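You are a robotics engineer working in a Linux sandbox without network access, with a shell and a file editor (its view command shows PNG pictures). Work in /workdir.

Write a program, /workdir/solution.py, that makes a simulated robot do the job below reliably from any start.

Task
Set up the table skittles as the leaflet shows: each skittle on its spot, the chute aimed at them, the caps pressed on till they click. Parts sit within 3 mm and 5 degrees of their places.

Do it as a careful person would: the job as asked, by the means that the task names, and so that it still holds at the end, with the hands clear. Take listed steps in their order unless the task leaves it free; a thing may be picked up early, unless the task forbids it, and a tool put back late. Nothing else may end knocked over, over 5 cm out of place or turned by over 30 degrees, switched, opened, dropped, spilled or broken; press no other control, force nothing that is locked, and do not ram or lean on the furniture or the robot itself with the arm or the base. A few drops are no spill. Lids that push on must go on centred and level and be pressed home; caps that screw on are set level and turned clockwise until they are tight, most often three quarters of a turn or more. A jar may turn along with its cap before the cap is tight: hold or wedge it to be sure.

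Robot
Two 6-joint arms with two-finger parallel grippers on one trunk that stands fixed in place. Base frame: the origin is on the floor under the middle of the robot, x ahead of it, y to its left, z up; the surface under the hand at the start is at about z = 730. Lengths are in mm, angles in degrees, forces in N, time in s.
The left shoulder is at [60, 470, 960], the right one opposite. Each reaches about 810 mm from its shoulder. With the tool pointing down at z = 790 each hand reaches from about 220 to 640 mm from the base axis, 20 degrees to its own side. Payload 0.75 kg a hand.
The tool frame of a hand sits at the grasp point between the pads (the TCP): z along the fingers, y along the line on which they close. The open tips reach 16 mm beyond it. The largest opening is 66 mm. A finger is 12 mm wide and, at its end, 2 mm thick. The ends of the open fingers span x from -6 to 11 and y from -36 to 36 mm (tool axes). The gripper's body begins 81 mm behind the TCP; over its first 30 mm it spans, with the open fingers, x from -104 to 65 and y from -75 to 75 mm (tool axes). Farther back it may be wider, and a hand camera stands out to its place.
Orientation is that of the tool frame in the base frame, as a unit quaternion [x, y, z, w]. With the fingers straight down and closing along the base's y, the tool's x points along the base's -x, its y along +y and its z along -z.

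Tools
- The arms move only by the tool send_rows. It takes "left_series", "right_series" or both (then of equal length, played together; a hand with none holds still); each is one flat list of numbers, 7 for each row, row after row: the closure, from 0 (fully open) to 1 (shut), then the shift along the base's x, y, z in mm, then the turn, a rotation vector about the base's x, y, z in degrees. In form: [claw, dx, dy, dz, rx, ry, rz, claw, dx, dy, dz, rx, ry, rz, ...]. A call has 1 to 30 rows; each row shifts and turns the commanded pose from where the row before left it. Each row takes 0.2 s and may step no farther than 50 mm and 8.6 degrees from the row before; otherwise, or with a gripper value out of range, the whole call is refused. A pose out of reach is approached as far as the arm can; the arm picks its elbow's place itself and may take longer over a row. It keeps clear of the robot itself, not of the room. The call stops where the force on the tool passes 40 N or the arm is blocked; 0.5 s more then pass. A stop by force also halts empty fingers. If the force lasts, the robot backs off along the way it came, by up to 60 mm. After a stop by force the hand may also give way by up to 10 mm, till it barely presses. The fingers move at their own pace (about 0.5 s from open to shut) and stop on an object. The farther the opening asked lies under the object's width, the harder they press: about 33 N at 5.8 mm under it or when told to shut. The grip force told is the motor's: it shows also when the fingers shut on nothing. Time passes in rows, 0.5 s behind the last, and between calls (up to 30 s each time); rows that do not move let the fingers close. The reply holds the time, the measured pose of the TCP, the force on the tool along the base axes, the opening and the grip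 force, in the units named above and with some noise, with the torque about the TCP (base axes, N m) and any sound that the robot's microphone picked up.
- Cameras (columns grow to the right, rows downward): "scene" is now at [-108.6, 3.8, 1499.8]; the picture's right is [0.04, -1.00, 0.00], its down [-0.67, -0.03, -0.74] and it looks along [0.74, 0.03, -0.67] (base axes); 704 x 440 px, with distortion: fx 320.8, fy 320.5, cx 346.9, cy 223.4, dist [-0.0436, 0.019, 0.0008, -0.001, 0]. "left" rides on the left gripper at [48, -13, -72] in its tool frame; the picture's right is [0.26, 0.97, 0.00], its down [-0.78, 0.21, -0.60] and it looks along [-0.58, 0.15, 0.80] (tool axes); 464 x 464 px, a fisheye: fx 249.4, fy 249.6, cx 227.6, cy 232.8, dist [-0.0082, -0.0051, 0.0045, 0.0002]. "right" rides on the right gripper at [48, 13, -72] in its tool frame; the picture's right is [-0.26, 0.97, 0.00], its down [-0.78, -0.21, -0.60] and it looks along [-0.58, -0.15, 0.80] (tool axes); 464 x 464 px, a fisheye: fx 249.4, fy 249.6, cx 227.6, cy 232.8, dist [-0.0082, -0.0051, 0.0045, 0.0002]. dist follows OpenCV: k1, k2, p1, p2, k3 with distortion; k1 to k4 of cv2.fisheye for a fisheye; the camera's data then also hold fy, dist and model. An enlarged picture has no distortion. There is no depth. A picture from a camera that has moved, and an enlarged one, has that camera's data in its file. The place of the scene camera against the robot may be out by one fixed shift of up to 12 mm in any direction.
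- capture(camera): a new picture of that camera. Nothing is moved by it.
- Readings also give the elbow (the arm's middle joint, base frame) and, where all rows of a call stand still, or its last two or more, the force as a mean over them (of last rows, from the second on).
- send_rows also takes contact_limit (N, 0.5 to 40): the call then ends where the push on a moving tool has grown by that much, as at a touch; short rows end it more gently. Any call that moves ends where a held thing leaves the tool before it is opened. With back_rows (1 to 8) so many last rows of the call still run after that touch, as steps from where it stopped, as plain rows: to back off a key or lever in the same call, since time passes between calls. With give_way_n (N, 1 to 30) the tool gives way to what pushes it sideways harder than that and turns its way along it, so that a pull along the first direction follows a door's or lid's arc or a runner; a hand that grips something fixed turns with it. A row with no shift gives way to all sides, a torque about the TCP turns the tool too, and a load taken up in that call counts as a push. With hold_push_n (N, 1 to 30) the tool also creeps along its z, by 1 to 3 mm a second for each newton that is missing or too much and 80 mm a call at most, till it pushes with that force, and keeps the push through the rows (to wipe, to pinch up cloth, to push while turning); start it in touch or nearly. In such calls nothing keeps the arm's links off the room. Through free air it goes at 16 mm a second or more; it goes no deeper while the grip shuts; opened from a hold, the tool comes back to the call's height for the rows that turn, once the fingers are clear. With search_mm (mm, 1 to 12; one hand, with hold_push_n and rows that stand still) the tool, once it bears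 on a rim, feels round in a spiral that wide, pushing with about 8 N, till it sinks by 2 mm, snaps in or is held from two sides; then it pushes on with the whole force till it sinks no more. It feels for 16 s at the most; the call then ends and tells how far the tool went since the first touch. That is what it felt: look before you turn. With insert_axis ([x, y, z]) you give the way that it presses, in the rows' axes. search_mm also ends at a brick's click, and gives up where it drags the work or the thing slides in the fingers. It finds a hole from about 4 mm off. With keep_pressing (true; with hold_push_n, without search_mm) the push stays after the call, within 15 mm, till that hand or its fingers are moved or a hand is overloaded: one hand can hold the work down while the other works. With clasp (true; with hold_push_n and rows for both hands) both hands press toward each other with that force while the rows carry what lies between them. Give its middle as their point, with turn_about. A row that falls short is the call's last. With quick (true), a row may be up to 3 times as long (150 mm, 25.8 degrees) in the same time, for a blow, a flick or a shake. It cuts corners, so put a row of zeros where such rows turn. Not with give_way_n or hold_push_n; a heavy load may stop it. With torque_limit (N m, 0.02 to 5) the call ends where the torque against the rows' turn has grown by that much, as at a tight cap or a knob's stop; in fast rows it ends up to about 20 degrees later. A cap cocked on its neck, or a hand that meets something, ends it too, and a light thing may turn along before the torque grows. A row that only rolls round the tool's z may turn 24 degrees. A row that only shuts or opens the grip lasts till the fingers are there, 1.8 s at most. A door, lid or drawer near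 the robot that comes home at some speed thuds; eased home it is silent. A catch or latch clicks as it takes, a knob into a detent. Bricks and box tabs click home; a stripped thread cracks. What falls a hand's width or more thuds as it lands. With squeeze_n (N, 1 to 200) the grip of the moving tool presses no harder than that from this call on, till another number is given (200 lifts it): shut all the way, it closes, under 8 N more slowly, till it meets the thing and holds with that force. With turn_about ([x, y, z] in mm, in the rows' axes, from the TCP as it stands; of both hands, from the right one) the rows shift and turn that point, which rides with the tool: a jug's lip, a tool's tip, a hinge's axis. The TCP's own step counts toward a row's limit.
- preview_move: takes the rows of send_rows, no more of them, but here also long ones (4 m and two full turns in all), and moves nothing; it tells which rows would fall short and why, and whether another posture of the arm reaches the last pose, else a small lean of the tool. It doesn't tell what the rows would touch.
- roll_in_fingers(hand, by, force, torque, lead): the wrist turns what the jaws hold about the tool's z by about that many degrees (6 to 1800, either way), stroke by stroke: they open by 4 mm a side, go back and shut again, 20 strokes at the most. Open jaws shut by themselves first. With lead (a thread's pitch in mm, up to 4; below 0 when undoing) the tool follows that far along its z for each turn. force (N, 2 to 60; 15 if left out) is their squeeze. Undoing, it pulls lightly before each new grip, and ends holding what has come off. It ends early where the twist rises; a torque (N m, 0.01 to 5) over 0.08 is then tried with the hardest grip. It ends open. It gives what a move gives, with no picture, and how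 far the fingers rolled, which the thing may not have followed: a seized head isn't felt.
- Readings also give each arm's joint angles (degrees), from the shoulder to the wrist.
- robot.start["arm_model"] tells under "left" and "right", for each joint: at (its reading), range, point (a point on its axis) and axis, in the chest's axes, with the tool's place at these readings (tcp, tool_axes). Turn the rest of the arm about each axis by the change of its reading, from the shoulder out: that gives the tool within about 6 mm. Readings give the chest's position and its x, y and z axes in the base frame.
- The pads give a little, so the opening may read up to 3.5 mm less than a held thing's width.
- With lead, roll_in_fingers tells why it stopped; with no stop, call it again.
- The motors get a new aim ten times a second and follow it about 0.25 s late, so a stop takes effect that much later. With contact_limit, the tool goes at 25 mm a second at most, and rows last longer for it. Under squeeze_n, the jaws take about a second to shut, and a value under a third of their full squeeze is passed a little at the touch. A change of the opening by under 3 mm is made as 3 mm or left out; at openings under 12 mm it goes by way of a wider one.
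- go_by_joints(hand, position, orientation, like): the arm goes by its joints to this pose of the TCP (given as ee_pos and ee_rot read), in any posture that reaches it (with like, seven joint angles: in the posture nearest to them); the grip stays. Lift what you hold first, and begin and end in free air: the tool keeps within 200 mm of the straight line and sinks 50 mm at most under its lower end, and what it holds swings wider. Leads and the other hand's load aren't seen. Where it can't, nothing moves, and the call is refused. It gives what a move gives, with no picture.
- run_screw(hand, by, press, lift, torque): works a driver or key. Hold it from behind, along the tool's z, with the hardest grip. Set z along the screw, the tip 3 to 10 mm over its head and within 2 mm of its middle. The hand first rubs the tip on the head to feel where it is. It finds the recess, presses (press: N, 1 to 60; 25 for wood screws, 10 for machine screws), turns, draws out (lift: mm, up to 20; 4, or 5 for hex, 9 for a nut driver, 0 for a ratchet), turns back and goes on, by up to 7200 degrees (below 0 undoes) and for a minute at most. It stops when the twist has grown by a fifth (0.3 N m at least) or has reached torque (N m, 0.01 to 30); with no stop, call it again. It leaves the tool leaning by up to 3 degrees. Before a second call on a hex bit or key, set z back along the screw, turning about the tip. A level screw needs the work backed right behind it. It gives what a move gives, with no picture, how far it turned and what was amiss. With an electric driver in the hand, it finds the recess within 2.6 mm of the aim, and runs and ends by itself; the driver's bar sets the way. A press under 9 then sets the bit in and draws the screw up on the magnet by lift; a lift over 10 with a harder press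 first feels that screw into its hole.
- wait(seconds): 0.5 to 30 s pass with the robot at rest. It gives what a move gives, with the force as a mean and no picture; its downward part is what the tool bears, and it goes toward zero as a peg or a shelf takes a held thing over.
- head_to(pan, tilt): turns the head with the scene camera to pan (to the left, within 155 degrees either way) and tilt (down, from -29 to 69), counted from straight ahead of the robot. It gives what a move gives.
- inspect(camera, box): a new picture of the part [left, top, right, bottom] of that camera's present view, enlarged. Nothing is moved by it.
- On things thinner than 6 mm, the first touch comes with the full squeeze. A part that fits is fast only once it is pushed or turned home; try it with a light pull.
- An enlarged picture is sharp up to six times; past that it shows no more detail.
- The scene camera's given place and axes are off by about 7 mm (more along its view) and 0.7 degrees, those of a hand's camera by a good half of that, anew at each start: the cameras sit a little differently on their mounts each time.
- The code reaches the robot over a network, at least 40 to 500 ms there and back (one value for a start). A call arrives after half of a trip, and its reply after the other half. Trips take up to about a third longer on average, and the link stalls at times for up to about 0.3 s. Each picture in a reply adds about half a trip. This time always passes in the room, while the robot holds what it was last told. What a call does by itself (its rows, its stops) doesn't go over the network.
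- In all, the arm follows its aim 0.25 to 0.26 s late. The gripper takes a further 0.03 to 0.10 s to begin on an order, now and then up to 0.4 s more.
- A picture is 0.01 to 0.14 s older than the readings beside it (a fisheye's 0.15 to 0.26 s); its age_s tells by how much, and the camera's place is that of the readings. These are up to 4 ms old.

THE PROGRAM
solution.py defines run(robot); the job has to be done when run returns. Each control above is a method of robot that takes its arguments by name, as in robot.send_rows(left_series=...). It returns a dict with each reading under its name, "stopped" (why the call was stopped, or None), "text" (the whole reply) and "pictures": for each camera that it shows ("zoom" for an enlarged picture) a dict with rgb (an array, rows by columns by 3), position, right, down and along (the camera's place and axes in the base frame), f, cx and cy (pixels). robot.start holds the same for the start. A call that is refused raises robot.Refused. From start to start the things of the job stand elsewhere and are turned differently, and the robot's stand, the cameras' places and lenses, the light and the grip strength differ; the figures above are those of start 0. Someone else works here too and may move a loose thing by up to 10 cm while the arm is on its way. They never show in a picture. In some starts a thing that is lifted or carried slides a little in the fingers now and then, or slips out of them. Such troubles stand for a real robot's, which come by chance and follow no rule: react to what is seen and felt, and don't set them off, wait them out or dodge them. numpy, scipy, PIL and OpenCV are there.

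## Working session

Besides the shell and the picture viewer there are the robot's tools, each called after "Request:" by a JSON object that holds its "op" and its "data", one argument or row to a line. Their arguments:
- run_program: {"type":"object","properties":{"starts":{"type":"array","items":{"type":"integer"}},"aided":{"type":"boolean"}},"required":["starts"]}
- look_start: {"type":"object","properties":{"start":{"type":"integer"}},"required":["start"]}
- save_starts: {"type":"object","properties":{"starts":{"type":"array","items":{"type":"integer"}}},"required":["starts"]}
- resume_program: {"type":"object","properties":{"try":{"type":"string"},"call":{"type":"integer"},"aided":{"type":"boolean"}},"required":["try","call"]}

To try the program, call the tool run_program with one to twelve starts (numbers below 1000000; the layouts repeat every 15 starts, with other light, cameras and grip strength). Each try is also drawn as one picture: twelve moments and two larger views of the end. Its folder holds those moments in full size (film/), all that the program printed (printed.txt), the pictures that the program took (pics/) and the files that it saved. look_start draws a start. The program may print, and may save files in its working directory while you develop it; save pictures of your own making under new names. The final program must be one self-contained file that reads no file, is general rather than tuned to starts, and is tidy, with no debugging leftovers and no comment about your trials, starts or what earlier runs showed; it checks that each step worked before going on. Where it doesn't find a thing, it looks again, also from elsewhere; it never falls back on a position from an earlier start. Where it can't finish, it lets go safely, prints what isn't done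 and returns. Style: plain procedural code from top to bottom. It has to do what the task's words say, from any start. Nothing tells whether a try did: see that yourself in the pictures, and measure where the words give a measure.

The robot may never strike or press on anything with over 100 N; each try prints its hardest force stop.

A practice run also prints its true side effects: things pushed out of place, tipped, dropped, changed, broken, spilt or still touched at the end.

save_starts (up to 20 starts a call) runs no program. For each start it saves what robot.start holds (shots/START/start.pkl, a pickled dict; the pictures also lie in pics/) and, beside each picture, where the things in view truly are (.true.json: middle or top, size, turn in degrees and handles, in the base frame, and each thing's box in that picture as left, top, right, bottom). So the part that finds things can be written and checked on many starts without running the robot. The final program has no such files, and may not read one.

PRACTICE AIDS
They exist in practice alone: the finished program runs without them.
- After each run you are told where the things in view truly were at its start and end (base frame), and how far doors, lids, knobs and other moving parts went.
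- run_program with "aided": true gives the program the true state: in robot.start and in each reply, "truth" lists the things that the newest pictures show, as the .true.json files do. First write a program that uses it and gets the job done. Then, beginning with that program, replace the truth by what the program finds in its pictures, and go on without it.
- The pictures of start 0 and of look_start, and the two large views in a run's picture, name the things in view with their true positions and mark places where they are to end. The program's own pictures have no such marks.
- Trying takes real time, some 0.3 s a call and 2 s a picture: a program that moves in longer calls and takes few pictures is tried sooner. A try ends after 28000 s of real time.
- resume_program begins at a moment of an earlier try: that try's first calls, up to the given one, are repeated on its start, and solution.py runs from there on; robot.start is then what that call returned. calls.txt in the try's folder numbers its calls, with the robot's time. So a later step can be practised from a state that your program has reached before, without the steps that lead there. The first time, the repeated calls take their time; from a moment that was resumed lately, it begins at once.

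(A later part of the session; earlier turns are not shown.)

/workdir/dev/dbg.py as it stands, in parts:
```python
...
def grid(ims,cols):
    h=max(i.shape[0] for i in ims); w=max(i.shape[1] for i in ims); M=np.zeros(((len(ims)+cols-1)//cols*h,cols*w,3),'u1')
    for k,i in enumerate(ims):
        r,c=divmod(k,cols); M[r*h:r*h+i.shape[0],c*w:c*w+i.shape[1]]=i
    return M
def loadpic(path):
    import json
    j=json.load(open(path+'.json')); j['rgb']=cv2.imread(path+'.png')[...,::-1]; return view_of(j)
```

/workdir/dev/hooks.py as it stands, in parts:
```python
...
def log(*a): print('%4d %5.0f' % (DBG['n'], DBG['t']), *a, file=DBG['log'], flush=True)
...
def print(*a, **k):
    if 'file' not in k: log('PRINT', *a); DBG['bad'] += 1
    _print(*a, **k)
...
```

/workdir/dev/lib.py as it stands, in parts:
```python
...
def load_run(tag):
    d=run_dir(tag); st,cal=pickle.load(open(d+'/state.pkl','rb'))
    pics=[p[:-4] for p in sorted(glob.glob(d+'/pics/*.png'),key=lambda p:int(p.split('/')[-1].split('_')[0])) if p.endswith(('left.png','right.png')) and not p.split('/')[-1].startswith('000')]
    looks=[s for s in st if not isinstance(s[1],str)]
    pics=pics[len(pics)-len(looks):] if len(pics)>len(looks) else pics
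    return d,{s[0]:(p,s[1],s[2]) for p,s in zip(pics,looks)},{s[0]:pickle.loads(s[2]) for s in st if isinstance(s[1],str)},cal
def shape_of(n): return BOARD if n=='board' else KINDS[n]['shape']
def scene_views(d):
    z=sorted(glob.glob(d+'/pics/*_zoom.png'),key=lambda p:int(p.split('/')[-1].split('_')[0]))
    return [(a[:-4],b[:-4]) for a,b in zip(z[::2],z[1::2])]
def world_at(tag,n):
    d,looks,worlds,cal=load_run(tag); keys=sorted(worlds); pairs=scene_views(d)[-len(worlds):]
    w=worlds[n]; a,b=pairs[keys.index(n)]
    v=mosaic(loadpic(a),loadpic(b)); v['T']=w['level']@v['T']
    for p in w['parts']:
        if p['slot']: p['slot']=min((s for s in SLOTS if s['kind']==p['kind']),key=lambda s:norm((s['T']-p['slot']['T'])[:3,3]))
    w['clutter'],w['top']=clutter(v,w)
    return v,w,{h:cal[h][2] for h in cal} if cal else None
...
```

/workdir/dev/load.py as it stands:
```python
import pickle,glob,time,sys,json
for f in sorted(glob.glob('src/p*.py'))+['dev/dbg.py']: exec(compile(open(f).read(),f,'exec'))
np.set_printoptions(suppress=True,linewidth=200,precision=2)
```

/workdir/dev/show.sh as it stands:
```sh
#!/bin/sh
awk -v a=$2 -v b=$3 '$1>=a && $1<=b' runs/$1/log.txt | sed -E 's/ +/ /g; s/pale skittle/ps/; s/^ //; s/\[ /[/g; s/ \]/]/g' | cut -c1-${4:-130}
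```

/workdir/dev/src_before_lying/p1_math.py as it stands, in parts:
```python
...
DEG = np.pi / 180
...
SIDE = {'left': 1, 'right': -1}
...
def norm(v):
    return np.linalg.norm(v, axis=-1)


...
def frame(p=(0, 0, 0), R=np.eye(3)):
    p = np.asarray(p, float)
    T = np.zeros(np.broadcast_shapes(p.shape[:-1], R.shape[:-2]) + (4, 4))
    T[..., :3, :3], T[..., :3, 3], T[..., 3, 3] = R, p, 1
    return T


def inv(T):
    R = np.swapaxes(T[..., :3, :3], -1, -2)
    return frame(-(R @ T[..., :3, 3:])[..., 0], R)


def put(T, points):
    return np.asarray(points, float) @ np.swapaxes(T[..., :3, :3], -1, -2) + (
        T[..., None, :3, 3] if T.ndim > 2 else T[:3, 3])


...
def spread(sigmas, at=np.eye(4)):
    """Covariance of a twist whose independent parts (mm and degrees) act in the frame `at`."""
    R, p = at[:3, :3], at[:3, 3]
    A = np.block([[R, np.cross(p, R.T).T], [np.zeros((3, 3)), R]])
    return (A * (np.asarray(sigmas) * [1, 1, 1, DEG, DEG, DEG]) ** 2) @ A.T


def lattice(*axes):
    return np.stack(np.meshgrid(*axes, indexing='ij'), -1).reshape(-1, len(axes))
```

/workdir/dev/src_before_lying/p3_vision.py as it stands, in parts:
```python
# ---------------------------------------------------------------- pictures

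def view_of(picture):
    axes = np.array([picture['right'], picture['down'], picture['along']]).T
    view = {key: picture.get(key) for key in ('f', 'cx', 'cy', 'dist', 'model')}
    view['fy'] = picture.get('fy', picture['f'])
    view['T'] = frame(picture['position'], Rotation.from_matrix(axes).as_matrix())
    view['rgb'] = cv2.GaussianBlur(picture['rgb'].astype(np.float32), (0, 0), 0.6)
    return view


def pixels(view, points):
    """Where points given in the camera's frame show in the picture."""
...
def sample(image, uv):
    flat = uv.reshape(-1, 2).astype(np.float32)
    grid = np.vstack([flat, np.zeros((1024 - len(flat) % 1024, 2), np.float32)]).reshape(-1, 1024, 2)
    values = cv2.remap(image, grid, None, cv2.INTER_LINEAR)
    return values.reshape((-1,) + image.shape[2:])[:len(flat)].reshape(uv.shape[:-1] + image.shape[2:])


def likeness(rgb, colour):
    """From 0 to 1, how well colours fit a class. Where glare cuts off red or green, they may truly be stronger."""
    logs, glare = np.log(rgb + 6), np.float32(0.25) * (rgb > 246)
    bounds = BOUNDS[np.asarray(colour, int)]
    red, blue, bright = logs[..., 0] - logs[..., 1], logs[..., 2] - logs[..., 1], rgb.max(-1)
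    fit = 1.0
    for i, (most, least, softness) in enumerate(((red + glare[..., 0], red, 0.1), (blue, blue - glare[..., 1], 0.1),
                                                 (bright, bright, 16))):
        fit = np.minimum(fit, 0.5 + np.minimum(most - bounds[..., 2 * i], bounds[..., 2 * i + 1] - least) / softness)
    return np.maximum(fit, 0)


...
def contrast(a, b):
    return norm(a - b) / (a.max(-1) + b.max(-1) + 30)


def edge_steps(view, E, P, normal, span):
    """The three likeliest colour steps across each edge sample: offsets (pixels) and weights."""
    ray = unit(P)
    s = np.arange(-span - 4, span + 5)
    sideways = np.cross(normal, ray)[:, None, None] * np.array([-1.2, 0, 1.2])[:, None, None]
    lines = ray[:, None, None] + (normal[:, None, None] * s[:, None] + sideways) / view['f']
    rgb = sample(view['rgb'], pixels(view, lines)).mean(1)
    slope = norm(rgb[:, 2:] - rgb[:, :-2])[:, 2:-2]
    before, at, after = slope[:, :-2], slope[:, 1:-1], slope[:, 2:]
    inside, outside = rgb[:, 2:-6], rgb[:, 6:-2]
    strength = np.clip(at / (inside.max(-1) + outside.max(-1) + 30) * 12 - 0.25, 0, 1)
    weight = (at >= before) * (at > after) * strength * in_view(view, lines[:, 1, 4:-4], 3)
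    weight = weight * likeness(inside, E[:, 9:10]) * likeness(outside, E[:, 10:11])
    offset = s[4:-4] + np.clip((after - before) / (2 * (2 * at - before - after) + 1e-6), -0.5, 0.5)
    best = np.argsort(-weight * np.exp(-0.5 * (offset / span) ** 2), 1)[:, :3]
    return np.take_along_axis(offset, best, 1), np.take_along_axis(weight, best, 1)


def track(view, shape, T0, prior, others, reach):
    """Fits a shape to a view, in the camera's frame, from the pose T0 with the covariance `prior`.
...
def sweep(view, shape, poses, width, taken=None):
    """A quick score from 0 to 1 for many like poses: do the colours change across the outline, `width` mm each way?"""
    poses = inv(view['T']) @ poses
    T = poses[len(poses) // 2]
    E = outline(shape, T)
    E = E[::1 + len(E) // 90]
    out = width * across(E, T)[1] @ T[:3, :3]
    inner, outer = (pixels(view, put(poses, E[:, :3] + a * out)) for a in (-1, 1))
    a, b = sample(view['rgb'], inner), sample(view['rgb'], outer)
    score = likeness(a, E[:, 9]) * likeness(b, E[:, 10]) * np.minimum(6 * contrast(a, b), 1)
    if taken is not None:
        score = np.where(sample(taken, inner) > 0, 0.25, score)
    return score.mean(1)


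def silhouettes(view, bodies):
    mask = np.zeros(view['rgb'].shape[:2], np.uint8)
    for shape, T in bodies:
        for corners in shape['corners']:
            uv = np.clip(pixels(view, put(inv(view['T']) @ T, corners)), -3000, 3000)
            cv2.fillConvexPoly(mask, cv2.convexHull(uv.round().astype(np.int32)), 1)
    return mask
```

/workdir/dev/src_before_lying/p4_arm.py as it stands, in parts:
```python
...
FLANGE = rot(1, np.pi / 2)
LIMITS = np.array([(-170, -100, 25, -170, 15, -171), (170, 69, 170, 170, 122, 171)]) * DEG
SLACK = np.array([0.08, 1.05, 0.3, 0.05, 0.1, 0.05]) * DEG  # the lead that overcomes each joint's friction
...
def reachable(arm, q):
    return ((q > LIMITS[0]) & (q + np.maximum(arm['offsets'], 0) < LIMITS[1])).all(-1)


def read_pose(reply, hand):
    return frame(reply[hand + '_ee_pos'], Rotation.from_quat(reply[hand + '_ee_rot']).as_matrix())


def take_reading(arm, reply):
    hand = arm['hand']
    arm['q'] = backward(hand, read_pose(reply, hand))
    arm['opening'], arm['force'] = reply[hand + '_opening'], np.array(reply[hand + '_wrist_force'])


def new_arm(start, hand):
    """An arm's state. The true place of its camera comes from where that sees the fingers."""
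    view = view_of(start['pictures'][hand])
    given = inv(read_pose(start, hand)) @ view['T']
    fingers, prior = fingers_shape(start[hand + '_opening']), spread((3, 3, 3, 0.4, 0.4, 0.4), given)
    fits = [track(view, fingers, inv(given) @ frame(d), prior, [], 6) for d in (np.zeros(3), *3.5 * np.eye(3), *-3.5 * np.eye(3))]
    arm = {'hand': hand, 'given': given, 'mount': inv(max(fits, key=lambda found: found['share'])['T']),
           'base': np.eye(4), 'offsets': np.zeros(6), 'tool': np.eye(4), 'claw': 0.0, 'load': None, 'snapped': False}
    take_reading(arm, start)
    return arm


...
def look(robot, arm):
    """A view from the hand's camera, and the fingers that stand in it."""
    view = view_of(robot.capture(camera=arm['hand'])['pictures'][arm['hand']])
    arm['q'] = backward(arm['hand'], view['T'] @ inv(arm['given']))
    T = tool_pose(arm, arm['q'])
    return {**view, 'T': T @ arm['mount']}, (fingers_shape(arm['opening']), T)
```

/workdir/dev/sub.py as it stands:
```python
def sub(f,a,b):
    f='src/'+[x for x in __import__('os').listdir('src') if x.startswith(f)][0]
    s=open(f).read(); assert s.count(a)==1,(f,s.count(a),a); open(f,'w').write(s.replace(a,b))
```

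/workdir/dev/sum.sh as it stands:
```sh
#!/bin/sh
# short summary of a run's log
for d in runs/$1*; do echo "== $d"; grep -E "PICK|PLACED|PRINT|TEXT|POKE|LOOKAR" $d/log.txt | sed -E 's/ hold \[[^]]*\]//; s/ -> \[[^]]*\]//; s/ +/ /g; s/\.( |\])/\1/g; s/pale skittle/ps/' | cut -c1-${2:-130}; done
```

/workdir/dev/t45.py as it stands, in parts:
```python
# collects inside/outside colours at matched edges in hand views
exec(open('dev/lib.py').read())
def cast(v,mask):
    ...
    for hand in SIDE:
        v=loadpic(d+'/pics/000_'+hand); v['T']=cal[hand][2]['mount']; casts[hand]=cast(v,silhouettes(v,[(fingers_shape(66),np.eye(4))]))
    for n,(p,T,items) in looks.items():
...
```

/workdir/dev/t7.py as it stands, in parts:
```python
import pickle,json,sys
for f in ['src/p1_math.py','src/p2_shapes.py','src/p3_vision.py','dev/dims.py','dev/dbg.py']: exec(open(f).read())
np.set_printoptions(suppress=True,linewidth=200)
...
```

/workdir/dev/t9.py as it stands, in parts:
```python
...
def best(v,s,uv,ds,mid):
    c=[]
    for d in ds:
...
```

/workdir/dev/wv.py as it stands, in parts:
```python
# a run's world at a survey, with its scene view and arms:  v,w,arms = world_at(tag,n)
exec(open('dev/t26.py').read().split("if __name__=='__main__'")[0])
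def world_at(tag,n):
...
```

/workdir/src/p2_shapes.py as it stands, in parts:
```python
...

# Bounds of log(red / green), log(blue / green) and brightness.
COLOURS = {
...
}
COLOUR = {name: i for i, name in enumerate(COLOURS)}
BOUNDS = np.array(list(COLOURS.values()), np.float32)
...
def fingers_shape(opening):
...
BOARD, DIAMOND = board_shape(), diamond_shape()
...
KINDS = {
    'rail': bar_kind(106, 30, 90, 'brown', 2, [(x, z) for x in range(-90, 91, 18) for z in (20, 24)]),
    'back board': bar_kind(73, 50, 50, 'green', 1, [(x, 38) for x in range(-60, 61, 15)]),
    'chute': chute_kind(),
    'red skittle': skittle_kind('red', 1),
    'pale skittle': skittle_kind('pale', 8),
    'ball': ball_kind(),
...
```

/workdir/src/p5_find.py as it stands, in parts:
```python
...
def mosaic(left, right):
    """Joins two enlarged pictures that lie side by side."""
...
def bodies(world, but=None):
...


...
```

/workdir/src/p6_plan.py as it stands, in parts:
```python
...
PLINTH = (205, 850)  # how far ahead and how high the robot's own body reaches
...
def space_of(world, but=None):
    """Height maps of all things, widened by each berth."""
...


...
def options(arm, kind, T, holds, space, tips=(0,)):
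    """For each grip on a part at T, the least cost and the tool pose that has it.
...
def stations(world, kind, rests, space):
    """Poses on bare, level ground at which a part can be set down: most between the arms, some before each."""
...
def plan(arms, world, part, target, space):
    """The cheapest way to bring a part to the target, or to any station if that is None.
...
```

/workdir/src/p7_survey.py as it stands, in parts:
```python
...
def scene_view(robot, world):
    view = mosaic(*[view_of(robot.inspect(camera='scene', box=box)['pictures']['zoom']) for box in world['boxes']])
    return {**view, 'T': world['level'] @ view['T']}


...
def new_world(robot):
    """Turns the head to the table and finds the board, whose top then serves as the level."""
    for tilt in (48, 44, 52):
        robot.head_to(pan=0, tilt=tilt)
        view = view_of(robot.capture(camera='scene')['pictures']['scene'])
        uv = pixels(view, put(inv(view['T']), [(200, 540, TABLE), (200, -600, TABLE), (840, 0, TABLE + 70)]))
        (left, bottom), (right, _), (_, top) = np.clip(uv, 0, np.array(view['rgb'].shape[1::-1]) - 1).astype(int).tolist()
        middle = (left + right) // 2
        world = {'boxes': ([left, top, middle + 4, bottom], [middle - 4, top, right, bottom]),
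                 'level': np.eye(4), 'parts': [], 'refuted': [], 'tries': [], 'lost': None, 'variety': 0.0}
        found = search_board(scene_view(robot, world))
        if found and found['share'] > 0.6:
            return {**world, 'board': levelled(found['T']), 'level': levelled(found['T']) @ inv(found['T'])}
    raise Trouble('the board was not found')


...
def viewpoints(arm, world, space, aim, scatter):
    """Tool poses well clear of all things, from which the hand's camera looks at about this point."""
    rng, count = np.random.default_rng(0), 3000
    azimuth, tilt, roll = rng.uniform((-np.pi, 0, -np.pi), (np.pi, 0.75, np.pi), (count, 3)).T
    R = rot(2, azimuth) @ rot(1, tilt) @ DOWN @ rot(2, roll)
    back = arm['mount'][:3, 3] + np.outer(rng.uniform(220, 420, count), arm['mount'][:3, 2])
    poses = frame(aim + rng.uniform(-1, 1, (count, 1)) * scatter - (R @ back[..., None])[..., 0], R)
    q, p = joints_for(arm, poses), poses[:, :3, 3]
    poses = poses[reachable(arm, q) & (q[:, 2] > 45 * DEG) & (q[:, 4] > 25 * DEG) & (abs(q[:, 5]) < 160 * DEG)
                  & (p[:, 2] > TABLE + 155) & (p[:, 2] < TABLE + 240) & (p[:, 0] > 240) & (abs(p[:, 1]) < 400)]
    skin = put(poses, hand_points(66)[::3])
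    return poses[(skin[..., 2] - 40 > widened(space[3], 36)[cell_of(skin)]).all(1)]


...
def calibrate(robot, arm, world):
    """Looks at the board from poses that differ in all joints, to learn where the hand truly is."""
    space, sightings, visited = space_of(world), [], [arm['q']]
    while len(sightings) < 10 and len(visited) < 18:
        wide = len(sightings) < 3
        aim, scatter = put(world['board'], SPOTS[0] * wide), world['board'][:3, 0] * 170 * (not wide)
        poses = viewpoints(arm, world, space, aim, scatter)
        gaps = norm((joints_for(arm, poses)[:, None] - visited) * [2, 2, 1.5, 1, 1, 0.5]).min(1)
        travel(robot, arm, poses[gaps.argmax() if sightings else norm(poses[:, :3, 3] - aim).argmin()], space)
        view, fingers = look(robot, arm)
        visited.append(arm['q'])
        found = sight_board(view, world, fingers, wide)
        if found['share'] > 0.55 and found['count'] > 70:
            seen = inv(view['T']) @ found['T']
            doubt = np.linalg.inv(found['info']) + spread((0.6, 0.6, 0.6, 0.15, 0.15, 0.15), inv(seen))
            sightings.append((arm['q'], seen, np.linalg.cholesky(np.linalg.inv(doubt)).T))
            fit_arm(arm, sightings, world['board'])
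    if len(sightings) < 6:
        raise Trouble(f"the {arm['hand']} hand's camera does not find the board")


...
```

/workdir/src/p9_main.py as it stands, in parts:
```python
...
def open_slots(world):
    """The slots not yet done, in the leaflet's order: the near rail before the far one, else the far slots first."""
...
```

```bash
cd /workdir; export OMP_NUM_THREADS=1 OPENBLAS_NUM_THREADS=1; cp -r src dev/src_021; python - <<'E'
exec(open('dev/sub.py').read())
s=open('src/p2_shapes.py').read()
a=s.index('# Bounds of log'); b=s.index("COLOUR = {name")
s=s[:a]+'''# Bounds of log(red / green), log(blue / green) and brightness, and how far gloss may shift the first two from close by.
COLOURS = {
    'any': (-9, 9, -9, 9, -99, 999, 0),
    'table': (-0.6, 0.03, 0.0, 0.7, -99, 999, 0),
    'wood': (0.08, 0.62, -0.85, -0.2, 25, 999, 0.08),
    'pale': (0.02, 0.42, -0.68, -0.1, 30, 999, 0.04),
    'brown': (0.3, 1.0, -0.8, -0.03, 12, 999, 0.13),
    'red': (0.62, 9, -0.55, 0.45, 20, 999, 0.22),
    'green': (-9, -0.25, -0.9, -0.03, 15, 999, 0.17),
    'white': (-0.12, 0.18, -0.3, 0.1, 55, 999, 0.13),
    'brass': (-0.1, 0.75, -9, -0.3, 10, 999, 0),
    'gold': (-0.3, 1.0, -9, -0.63, 10, 999, 0),
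    'sheen': (-0.5, 1.5, -9, 0.0, -99, 999, 0),
    'dull': (-9, 9, -0.7, 9, -99, 999, 0),
    'ink': (0.08, 0.9, -0.85, -0.1, 10, 235, 0),
    'finger': (-0.2, 0.4, -0.55, 0.3, -99, 150, 0),
}
'''+s[b:]
open('src/p2_shapes.py','w').write(s)
sub('p3','''def likeness(rgb, colour):
''','''def likeness(rgb, colour, near=False):
''')
sub('p3','''    fit = 1.0
    for i, (most, least, softness) in enumerate(((red + glare[..., 0], red, 0.1), (blue, blue - glare[..., 1], 0.1),
                                                 (bright, bright, 16))):
''','''    fit, gloss = 1.0, near * bounds[..., 6]
    for i, (most, least, softness) in enumerate(((red + gloss + glare[..., 0], red - gloss, 0.1),
                                                 (blue + gloss, blue - gloss - glare[..., 1], 0.1), (bright, bright, 16))):
''')
sub('p3','''    weight = weight * likeness(inside, E[:, 9:10]) * likeness(outside, E[:, 10:11])
''','''    near = view['model'] == 'fisheye'
    for colours, wanted in ((rgb[:, 2 - near:-6], E[:, 9:10]), (rgb[:, 6:near - 2], E[:, 10:11])):
        like = likeness(colours, wanted, near)
        weight = weight * np.maximum(like[:, near:], like[:, :weight.shape[1]])
''')
sub('p3','''    score = likeness(a, E[:, 9]) * likeness(b, E[:, 10]) * np.minimum(6 * contrast(a, b), 1)
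''','''    near = view['model'] == 'fisheye'
    score = likeness(a, E[:, 9], near) * likeness(b, E[:, 10], near) * np.minimum(6 * contrast(a, b), 1)
''')
sub('p3','''def view_of(picture):
''','''def view_of(picture, gains=1.0):
''')
sub('p3','''    view['rgb'] = cv2.GaussianBlur(picture['rgb'].astype(np.float32), (0, 0), 0.6)
    return view
''','''    rgb = cv2.GaussianBlur(picture['rgb'].astype(np.float32), (0, 0), 0.6)
    view['rgb'] = np.where(rgb > GLARE, rgb, np.minimum(rgb * np.float32(gains), GLARE))
    return view


def balance(greys, tint):
    """The gains that undo a camera's colour cast, from samples of the robot's grey and the tint that this should have."""
    logs = np.log(greys + 6)
    return np.exp(np.clip(tint - np.median(logs - logs[:, 1:2], 0), -0.2, 0.2))
''')
sub('p3','(rgb > 246)','(rgb > GLARE)')
sub('p3','''# ---------------------------------------------------------------- pictures
''','''# ---------------------------------------------------------------- pictures

GLARE = 246

''')
sub('p4','''def new_arm(start, hand):
    """An arm's state. The true place of its camera comes from where that sees the fingers."""
    view = view_of(start['pictures'][hand])
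    given = inv(read_pose(start, hand)) @ view['T']
    fingers, prior = fingers_shape(start[hand + '_opening']), spread((3, 3, 3, 0.4, 0.4, 0.4), given)
    fits = [track(view, fingers, inv(given) @ frame(d), prior, [], 6) for d in (np.zeros(3), *3.5 * np.eye(3), *-3.5 * np.eye(3))]
    arm = {'hand': hand, 'given': given, 'mount': inv(max(fits, key=lambda found: found['share'])['T']),
           'base': np.eye(4), 'offsets': np.zeros(6), 'tool': np.eye(4), 'claw': 0.0, 'load': None, 'snapped': False}
    take_reading(arm, start)
    return arm
''','''def see_fingers(view, arm):
    """The true place of a hand's camera comes from the picture that shows the open fingers best."""
    fingers, prior = fingers_shape(arm['opening']), spread((3, 3, 3, 0.4, 0.4, 0.4), arm['given'])
    for shift in lattice(*[(-5, 0, 5)] * 3):
        found = track(view, fingers, inv(arm['given']) @ frame(shift), prior, [], 6)
        if found['share'] > arm['sure']:
            arm.update(mount=inv(found['T']), sure=found['share'])


def new_arm(start, hand):
    view = view_of(start['pictures'][hand])
    given = inv(read_pose(start, hand)) @ view['T']
    arm = {'hand': hand, 'given': given, 'mount': given, 'sure': 0.0, 'base': np.eye(4), 'offsets': np.zeros(6),
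           'tool': np.eye(4), 'claw': 0.0, 'load': None, 'snapped': False}
    take_reading(arm, start)
    fingers = silhouettes(view, [(fingers_shape(arm['opening']), read_pose(start, hand))])
    arm['gains'] = balance(view['rgb'][fingers > 0], (0.06, 0, -0.07))
    see_fingers(view_of(start['pictures'][hand], arm['gains']), arm)
    return arm
''')
sub('p4',"['pictures'][arm['hand']])","['pictures'][arm['hand']], arm['gains'])")
sub('p7',"['pictures']['zoom']) for box in world['boxes']])","['pictures']['zoom'], world['gains'])\n                    for box in world['boxes']])")
sub('p7','''        world = {'boxes': ([left, top, middle + 4, bottom], [middle - 4, top, right, bottom]),
''','''        plinth = pixels(view, put(inv(view['T']), lattice(range(100, 181, 10), range(-300, 301, 10), [PLINTH[1]])))
        world = {'boxes': ([left, top, middle + 4, bottom], [middle - 4, top, right, bottom]),
                 'gains': balance(sample(view['rgb'], plinth), (0.01, 0, 0)),
''')
sub('p7','''        visited.append(arm['q'])
''','''        visited.append(arm['q'])
        see_fingers(view, arm)
''')
sub('p7',"reachable(arm, q) & (q[:, 2] > 45 * DEG)","reachable(arm, q) & (q[:, 1] > -12 * DEG) & (q[:, 2] > 45 * DEG)")
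sub('p4',"(-170, -100, 25,","(-170, -28, 25,")
E
grep -n "'robot'" src/*; cat > dev/t47.py <<'E'
# replays board fits in hand views with the present colour model
exec(open('dev/lib.py').read())
def gains_of(d,cal):
    out={}
    for hand in SIDE:
        v=loadpic(d+'/pics/000_'+hand); v['T']=cal[hand][2]['mount']; out[hand]=balance(v['rgb'][silhouettes(v,[(fingers_shape(66),np.eye(4))])>0],(.06,0,-.07))
    return out
def handpic(p,gains):
    j=json.load(open(p+'.json')); j['rgb']=cv2.imread(p+'.png')[...,::-1]; return view_of(j,gains[p.split('_')[-1]])
if __name__=='__main__':
  for tag in sys.argv[1:]:
    d,looks,worlds,cal=load_run(tag); keys=sorted(worlds); gains=gains_of(d,cal); out=[]
    for n,(p,T,items) in looks.items():
        b=[it for it in items[1:] if it[0]=='board']
        if not b or n<80: continue
        v=handpic(p,gains); w=worlds[max(k for k in keys if k<n)]; B=b[-1][2]
        last={it[0]:it[2] for it in items[1:] if it[0] not in('board','other')}
        others=[(fingers_shape(items[0][1]),items[0][2])]+[(shape_of(k),X) for k,X in last.items()]+[(s,B@inv(w['board'])@X) for s,X in bodies(w)[1:]]
        f=track(v,BOARD,b[-1][1],spread((4,4,1.5,.5,.5,1),inv(B)@frame(put(items[0][2],(0,0,40)),B[:3,:3])),others,8)
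        P=put(items[0][2],(0,0,40)); out.append((f['share'],norm(put(f['T']@inv(B),P)-P),n))
    out=np.array(out); print(tag,len(out),'share',np.percentile(out[:,0],[0,2,10,50]),'worst',out[out[:,0].argsort()[:3],2],'moved',np.percentile(out[:,1],[50,95,100]))
E
python dev/t47.py 021_start19 021_start18 021_start13 021_start14 020_start5
```

```text
021_start19 98 share [0.79 0.8  0.83 0.94] worst [475. 478. 469.] moved [0.15 0.66 1.13]
021_start18 166 share [0.79 0.8  0.83 0.92] worst [671. 510. 508.] moved [0.07 0.47 1.74]
021_start13 116 share [0.81 0.82 0.87 0.96] worst [846. 178. 181.] moved [0.1  0.37 0.46]
021_start14 102 share [0.82 0.82 0.9  0.94] worst [820. 909. 227.] moved [0.09 0.37 0.69]
020_start5 155 share [0.78 0.8  0.83 0.93] worst [526. 524. 522.] moved [0.05 0.28 0.93]
```

```bash
cd /workdir; dev/sum.sh 021_start11 150 | grep -A40 -m1 "PICK ball" | head -30; dev/sum.sh 021_start14 150 | grep -A40 -m1 "PICK ball" | head -24
```

```text
 812 1660 PICK ball right [ 329.5 -127.7 743.8] tilt 8 tip 2 q [47 39 94 10 51 27] True
 827 1693 PRINT the right arm cannot reach there
 829 1696 PRINT there is no room for the ball
 835 1711 LOOKAROUND
 849 1762 PICK chute left [514.6 53.7 779.6] tilt 17 tip 0 q [ -36 58 48 -15 67 -116] True
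 873 1802 PLACED chute [-0.4 -0.4 -0 ] yaw -0.1
 878 1814 PICK ball right [ 724.2 -309.1 743.8] tilt 32 tip 6 q [ 6 69 39 28 47 112] True
 894 1856 PRINT the right arm cannot reach there
 896 1858 PRINT there is no room for the ball
 902 1874 LOOKAROUND
 928 1964 PICK ball right [576 -77.3 761.8] tilt 25 tip 5 q [ 42 61 49 -18 51 -144] True
 953 2012 PRINT the ball does not come down
 955 2015 PRINT there is no room for the ball
 961 2030 PRINT no ball is within reach
 963 2030 PRINT no ball is within reach
 965 2030 PRINT no ball is within reach
 967 2030 LOOKAROUND
 993 2128 PRINT no ball is within reach
 995 2128 LOOKAROUND
1021 2218 PRINT no ball is within reach
1023 2218 LOOKAROUND
1050 2315 PRINT no ball is within reach
1052 2315 LOOKAROUND
1078 2407 PRINT no ball is within reach
1080 2407 LOOKAROUND
1106 2498 PRINT no ball is within reach
1108 2498 LOOKAROUND
1134 2589 PRINT no ball is within reach
1136 2589 LOOKAROUND
1177 2725 PRINT no ball is within reach
 806 1879 PICK ball right [ 349.3 -227.9 743.8] tilt 8 tip 2 q [ 44 33 106 -9 46 -37] True
 827 1923 PRINT the ball does not sit in its place
 832 1936 PICK ball right [581.2 -0.3 761.8] tilt 37 tip 7 q [42 67 41 0 34 9] True
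 835 1948 PRINT the ball is not where it was seen
 840 1961 LOOKAROUND
 893 2159 PICK ball right [ 478.8 -363.4 743.8] tilt 8 tip 2 q [ 18 33 107 -11 33 -151] True
 910 2202 PRINT the right arm does not follow
 912 2205 PRINT there is no room for the ball
 918 2220 LOOKAROUND
 971 2418 PRINT no ball is within reach
 973 2418 LOOKAROUND
1026 2616 PRINT no ball is within reach
1028 2616 LOOKAROUND
1081 2813 PRINT no ball is within reach
1083 2813 LOOKAROUND
1136 3010 PRINT no ball is within reach
1138 3010 LOOKAROUND
1191 3207 PRINT no ball is within reach
1193 3207 LOOKAROUND
1246 3404 PRINT no ball is within reach
1248 3404 LOOKAROUND
1301 3600 PRINT no ball is within reach
1303 3600 LOOKAROUND
1356 3796 PRINT no ball is within reach
```

```bash
cd /workdir; export OMP_NUM_THREADS=1 OPENBLAS_NUM_THREADS=1; dev/show.sh 021_start11 812 835 130; echo; dev/show.sh 021_start14 814 836 130;  dev/show.sh 021_start14 902 912 130; python dev/see.py 021_start11 1.3 821 824 826 829 891 893
```

```text
812 1660 SURVEY [518.1 -57.3] -90.2 missing [] fallen [] filled 17
812 1660 PICK ball right [329.5 -127.7 743.8] hold [8.4 -2.2 21.7] tilt 8 tip 2 q [47. 39. 94. 10. 51. 27.] -> [580.3 12.8 749.6] 
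814 1669 lower 64 miss [-0.3 -1.2 -2.] rot 0.4 F [0.3 -0.6 1.1]
815 1669 fit ball share 1.00 sight 1.00 n 34 [-1. 0.1 0.] [0. 0. 0.]
816 1671 lower 22 miss [-0.6 -0.6 -0.3] rot 0.2 F [0.3 0.2 1.9]
817 1671 fit ball share 1.00 sight 1.00 n 35 [-0.4 -0.1 0.1] [0. 0. 0.]
818 1674 lower 26 miss [-1.4 -1.8 -1.] rot 0.5 F [-1. -1.6 0.4]
819 1675 lower 10 miss [-0.8 -0.2 -0.7] rot 0.2 F [-0.9 -1.2 1.1]
820 1676 fingers 0 26.4 F [-1.8 -2. 2.]
822 1678 fit ball share 1.00 sight 0.91 n 40 [0.2 -0.2 0.4] [-0. -0. -0.]
822 1678 in hand [-0.8 -0.2 -1.2] [0. 0. 0.] open 26.4
822 1678 PUT q [41. 69. 35. 5. 43. -152.]
824 1691 lower 70 miss [-0.2 -0.7 -7.7] rot 1.8 F [-1.2 -1. 0.4]
825 1691 fit ball share 0.94 sight 0.88 n 36 [-0. 0.1 0.4] [0. -0. 0.]
825 1691 in hand [-0.5 -0.2 -1.2] [0. 0.1 0.] open 26.4
825 1691 fit board share 0.98 sight 0.13 n 71 [1. -0.3 0.3] [0. 0.1 0.3]
825 1691 seen [-0.2 -1.6 22.1]
826 1693 lower 20 miss [-0.3 0.8 -2.2] rot 0.4 F [-5.9 -5.4 1.5]
827 1693 fit ball share 0.88 sight 0.86 n 33 [0.1 0.1 0.1] [-0. 0. 0.]
827 1693 in hand [-0.6 -0.1 -0.9] [0. 0. 0.] open 26.4
827 1693 fit board share 0.97 sight 0.13 n 69 [0.8 -0.5 0.4] [0.1 0.2 0.3]
827 1693 seen [0.7 0.6 7.6]
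827 1693 PRINT the right arm cannot reach there
829 1696 fit ball share 0.94 sight 0.86 n 35 [0.1 -0. 0.3] [0. 0. 0.]
829 1696 in hand [-0.5 -0. -1.] [0. 0. 0.] open 26.4
829 1696 PRINT there is no room for the ball
830 1697 fingers 42.4 42.4 F [-1.6 -1.1 -1.5]
835 1711 SURVEY [518.1 -57.2] -90.2 missing ['ball'] fallen [] filled 16
835 1711 LOOKAROUND

815 1898 fit ball share 0.95 sight 0.90 n 58 [-0. -0.9 0.2] [-0.1 -0. 0.]
815 1898 in hand [-0. -0. -0.3] [0. -0.1 -0.] open 26.5
815 1898 PUT q [46. 67. 40. -18. 37. 50.]
817 1910 lower 70 miss [-0.2 -1.8 -4.6] rot 0.6 F [1.6 2.2 1.5]
818 1910 fit ball share 0.49 sight 0.90 n 30 [-0.2 -0.1 -0.5] [-0.1 0. -0.]
818 1910 fit ball share 0.53 sight 0.92 n 35 [-0.2 0.8 0.8] [0.6 0.1 -0.1]
818 1910 in hand [-0.5 -0.2 0.] [0.1 -0.1 -0.] open 26.5
818 1910 fit board share 0.96 sight 0.12 n 63 [0.6 -0.9 -0.3] [0.1 -0. 0.1]
818 1910 seen [0.2 -1.1 25.8]
819 1912 lower 20 miss [-1. -0.3 -1.1] rot 0.5 F [-2. -1.4 0.8]
820 1912 fit ball share 0.49 sight 0.90 n 30 [-0.2 -0.1 -0.5] [-0.1 0. -0.]
820 1912 fit ball share 0.33 sight 0.93 n 14 [-2.1 -0.3 1.2] [-0.1 -0.6 -0.1]
820 1912 in hand [-0.5 -0.2 0.1] [0.1 -0.1 0.] open 26.5
820 1912 fit board share 0.94 sight 0.08 n 42 [0.4 -1. -0.1] [0.1 0. 0.]
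820 1912 seen [-0.6 -0.1 8.8]
821 1915 lower 10 miss [0.6 1.1 2.3] rot 0.4 F [-1.9 -1.1 4.]
822 1916 lower 0 miss [0.7 1.1 4.2] rot 0.4 F [-7.6 -5.9 9.2]
822 1916 sink [1.4 1.5]
823 1918 lower 13 miss [0.4 -0.1 1.4] rot 0.4 F [-8.7 -7. 5.4]
823 1918 sink [0.5 0.7]
824 1918 fit ball share 0.54 sight 0.88 n 32 [-0.3 -0.1 -0.5] [-0.1 0. -0.]
824 1918 fit ball share 0.27 sight 0.87 n 16 [-0.6 0.2 -0.3] [0.2 -0.1 0.2]
824 1918 in hand [-0.5 -0.1 -0.] [0.1 -0.1 0.] open 26.2
824 1918 fit board share 0.99 sight 0.06 n 31 [0.9 -0.8 -0.] [0.1 0. 0.1]
824 1918 seen [0.2 -0.1 1.1]
824 1918 release [0.2 1.1] F [-8.7 -7. 5.4]
825 1921 fingers 44 44.3 F [-0.6 -0.3 1.]
827 1923 fit board share 1.00 sight 0.10 n 53 [-0.4 0.1 -0.2] [0.1 -0. -0.1]
827 1923 fit ball share 0.48 sight 1.00 n 28 [1.3 -0. 0.] [-0. -0. -0.]
827 1923 PRINT the ball does not sit in its place
832 1936 SURVEY [517.7 -70.6] -89.6 missing [] fallen [] filled 17
832 1936 PICK ball right [581.2 -0.3 761.8] hold [-3.9 -1.5 24.8] tilt 37 tip 7 q [42. 67. 41. 0. 34. 9.] -> [579.2 0.1 749.6] Tru
834 1948 lower 46 miss [-0.7 -1.4 -5.] rot 0.5 F [-0.1 0. 2.1]
835 1948 fit ball share 0.50 sight 1.00 n 24 [1.1 1.1 0.3] [-0. -0. -0.]
835 1948 PRINT the ball is not where it was seen
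903 2181 fit ball share 0.92 sight 0.92 n 56 [0.7 0.1 -0.1] [0. -0. 0.]
903 2181 in hand [1.5 -0.1 -1.4] [0. 0. -0.] open 26.5
903 2181 PUT q [45. 68. 39. -17. 37. 50.]
906 2197 lower 70 miss [0.9 -0.3 -1.5] rot 0.8 F [-1.8 -0.7 3.7]
907 2197 fit ball share 0.51 sight 0.92 n 31 [-0.2 -0.1 -0.3] [0. 0. 0.]
907 2197 fit ball share 0.49 sight 0.93 n 32 [0.6 1.3 0.7] [-0.3 -0.1 -0.6]
907 2197 in hand [1.1 -0.2 -1.4] [-0. 0. 0.] open 26.5
907 2197 fit board share 0.82 sight 0.12 n 56 [0.4 -1. -0.3] [0.2 -0. 0.1]
907 2197 seen [0.9 0.3 29.]
908 2200 lower 20 miss [4.1 3.5 17.6] rot 1.4 F [-4.5 -5.7 9.8]
909 2200 fit ball share 0.49 sight 0.92 n 30 [-0.2 -0.1 -0.4] [0. 0. 0.]
909 2200 fit ball share 0.51 sight 0.94 n 34 [-2.1 -0.8 -0.3] [-0.2 0.1 -0.1]
909 2200 in hand [1.1 -0.2 -1.4] [-0. 0. 0.] open 26.5
909 2200 fit board share 0.82 sight 0.12 n 54 [0.4 -0.9 -0.2] [0.2 -0. 0.]
909 2200 seen [5. 4. 28.]
910 2202 PRINT the right arm does not follow
912 2205 fit ball share 0.52 sight 0.92 n 31 [-0.2 -0.1 -0.4] [-0. 0. -0.]
912 2205 fit ball share 0.57 sight 0.93 n 38 [1.8 1.4 0.2] [-0.2 0. -0.5]
912 2205 in hand [1.1 -0.1 -1.3] [0. 0. 0.] open 26.5
912 2205 PRINT there is no room for the ballTraceback (most recent call last):
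  File "/workdir/dev/see.py", line 14, in <module>
    p,T,items=looks[int(a)]; v=loadpic(p); last={}
              ~~~~~^^^^^^^^
KeyError: 821
```

```bash
cd /workdir; export OMP_NUM_THREADS=1 OPENBLAS_NUM_THREADS=1; cat > dev/t48.py <<'E'
exec(open('dev/lib.py').read())
v,w,arms=world_at('021_start11',812)
part=min((p for p in w['parts'] if p['kind']=='ball'),key=lambda p:p['T'][0,3])
space=space_of(w,part); spare=stations(w,'ball',KINDS['ball']['rests'],space); print(len(spare),[T[:3,3] for T in spare])
slot=open_slots(w)[0]; c,leg=plan(arms,w,part,w['board']@slot['T'],space); print(c,leg['hold'])
print([options(arms['right'],'ball',T,leg['hold'][None],space)[0] for T in spare])
print(KINDS['ball']['rests'])
E
python dev/t48.py;  python dev/see.py 021_start14 1.3 818 824 827 835 909 912
```

```text
11 [array([280.  ,   0.  , 729.84]), array([355.  ,   0.  , 729.84]), array([295.  , -60.  , 729.84]), array([295.  ,  60.  , 729.84]), array([370.  , -60.  , 729.84]), array([370.  ,  60.  , 729.84]), array([ 280.  , -120.  ,  729.84]), array([385.  , 300.  , 729.84]), array([ 385.  , -300.  ,  729.84]), array([325.  , 285.  , 729.84]), array([ 325.  , -315.  ,  729.84])]
1.861462322961409 [[-0.69  0.5  -0.53  8.37]
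 [ 0.59  0.81  0.   -2.17]
 [ 0.43 -0.31 -0.85 21.74]
 [ 0.    0.    0.    1.  ]]
[array([inf]), array([inf]), array([inf]), array([inf]), array([inf]), array([inf]), array([inf]), array([inf]), array([inf]), array([inf]), array([inf])]
[array([[ 1.  ,  0.  ,  0.  ,  0.  ],
       [ 0.  ,  1.  ,  0.  , -0.  ],
       [ 0.  ,  0.  ,  1.  , -0.16],
       [ 0.  ,  0.  ,  0.  ,  1.  ]])]
```

View /workdir/v/see.jpg

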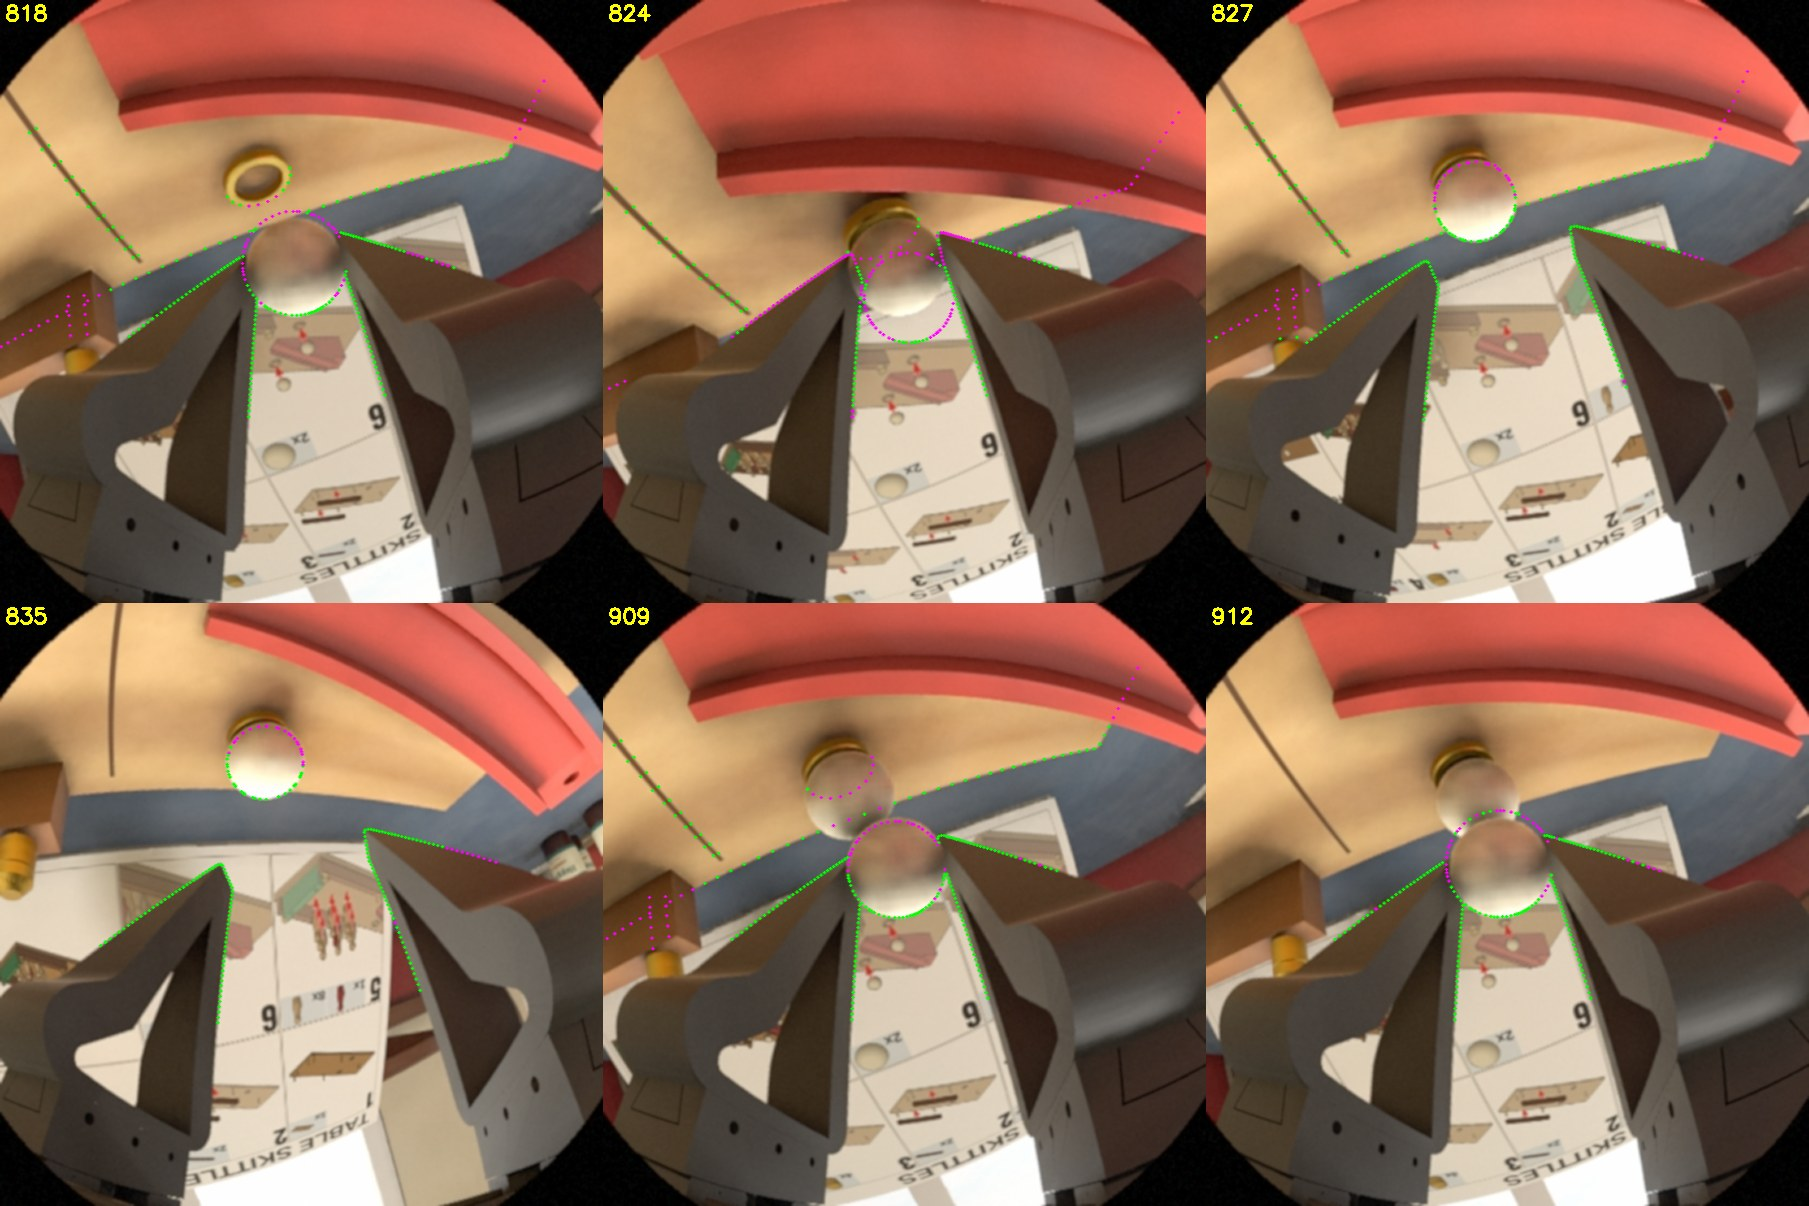

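```bash
cd /workdir; export OMP_NUM_THREADS=1 OPENBLAS_NUM_THREADS=1; grep -E "PICK|PLACED|PRINT|TEXT|POKE|LOOKAR|SURVEY" runs/021_start12/log.txt | sed -E 's/ hold \[[^]]*\]//; s/ +/ /g; s/\.( |\])/\1/g; s/pale skittle/ps/' | cut -c1-120 | awk '$1>150 && $1<560'
```

```text
 190 518 PLACED rail [-0.3 0.7 -0.1] yaw -0.1
 195 530 SURVEY [401.8 -68.8] -92.3 missing [] fallen [] filled 2
 195 530 PICK cap right [ 253.8 -255.3 739.2] tilt 17 tip 0 q [ 38 29 119 16 48 26] -> [484.9 -92.6 778 ] True
 205 554 TEXT ['heard: thud', 'stopped in row 11 (right hand): the held thing left the tool; the commanded pose is now t
 205 554 PRINT the right arm was stopped: stopped in row 11 (right hand): the held thing left the tool; the commanded po
 207 556 PRINT the cap is not in the fingers as it should be
 211 563 SURVEY [401.8 -68.8] -92.3 missing [] fallen ['cap'] filled 2
 211 563 PICK cap right [ 334.6 -271.8 755.6] tilt 15 tip -0 q [ 30 32 106 10 57 20] -> [260.4 -8 737.6] False
 213 576 PRINT the cap is not where it was seen
 217 584 SURVEY [401.8 -68.8] -92.3 missing [] fallen [] filled 2
 217 584 PICK cap right [ 454.6 -281.4 757.2] tilt 8 tip 0 q [ 27 34 101 -4 39 -149] -> [484.9 -92.6 778 ] True
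 220 596 PRINT the cap is not where it was seen
 225 609 SURVEY [401.8 -68.8] -92.3 missing ['cap'] fallen [] filled 2
 225 609 LOOKAROUND
 280 809 PICK cap right [ 382.3 -360.2 739.2] tilt 8 tip 0 q [ 17 32 110 5 47 14] -> [484.9 -92.6 778 ] True
 300 852 POKE
 309 867 TEXT ['heard: snap'] None
 311 871 PLACED cap [ 0.6 -0.6 0 ] yaw -0.0
 316 884 SURVEY [401.8 -68.8] -92.3 missing ['cap'] fallen [] filled 3
 316 884 PICK cap right [ 228.8 -296 739.2] tilt 32 tip 0 q [ 30 33 119 20 59 16] -> [317 -85.9 778 ] True
 338 929 POKE
 347 944 TEXT ['heard: snap'] None
 349 948 PLACED cap [0.4 0.1 0 ] yaw 0.0
 354 959 SURVEY [401.8 -68.7] -92.3 missing ['cap'] fallen [] filled 4
 354 959 PICK cap right [ 509.6 -423 739.2] tilt 17 tip 0 q [ 5 35 106 9 24 163] -> [ 477.7 -272.4 778 ] True
 362 984 TEXT ['stopped in row 6 (right hand): the held thing left the tool; the commanded pose is now the measured one'
 362 984 PRINT the right arm was stopped: stopped in row 6 (right hand): the held thing left the tool; the commanded pos
 364 986 PRINT the cap is not in the fingers as it should be
 369 999 SURVEY [401.8 -68.7] -92.3 missing ['cap'] fallen [] filled 4
 369 999 PICK cap right [ 510.4 -422.7 739.2] tilt 17 tip 0 q [ 5 35 106 9 24 163] -> [ 477.7 -272.4 778 ] True
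 391 1049 POKE
 397 1059 TEXT ['heard: snap'] None
 399 1063 PLACED cap [ 0.2 -0.1 0 ] yaw 0.0
 404 1072 SURVEY [401.8 -68.7] -92.3 missing ['cap'] fallen [] filled 5
 404 1072 LOOKAROUND
 439 1201 PRINT no cap is within reach
 441 1201 SURVEY [401.8 -68.7] -92.3 missing ['cap'] fallen [] filled 5
 441 1201 LOOKAROUND
 476 1331 PRINT no cap is within reach
 478 1331 SURVEY [401.8 -68.7] -92.3 missing ['cap'] fallen [] filled 5
 478 1331 LOOKAROUND
 513 1460 PRINT no cap is within reach
 515 1460 SURVEY [401.9 -68.7] -92.3 missing ['cap'] fallen [] filled 5
 515 1460 LOOKAROUND
 550 1589 PRINT no cap is within reach
 552 1589 SURVEY [401.8 -68.7] -92.3 missing ['cap'] fallen [] filled 5
 552 1589 LOOKAROUND
```

```bash
cd /workdir; export OMP_NUM_THREADS=1 OPENBLAS_NUM_THREADS=1; cat > dev/t49.py <<'E'
exec(open('dev/lib.py').read())
d,looks,worlds,cal=load_run(sys.argv[1]); keys=sorted(worlds); pairs=scene_views(d)[-len(worlds):]; ims=[]
x0,y0,x1,y1=[int(a) for a in sys.argv[2].split(',')]; s=float(sys.argv[3])
for n in sys.argv[4:]:
    a,b=pairs[keys.index(int(n))]; v=mosaic(loadpic(a),loadpic(b)); im=cv2.resize((255*(v['rgb'][y0:y1,x0:x1,::-1]/255)**.7).astype('u1'),None,fx=s,fy=s,interpolation=cv2.INTER_CUBIC); cv2.putText(im,n,(5,20),0,.7,(0,255,255),2); ims.append(im)
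print(v['rgb'].shape); cv2.imwrite('v/see.jpg',grid(ims,max(1,min(len(ims),1900//ims[0].shape[1]))),[1,88])
E
python dev/t49.py 021_start12 600,150,1500,700 1.05 195 211 217 225
```

```text
(442, 1263, 3)
```

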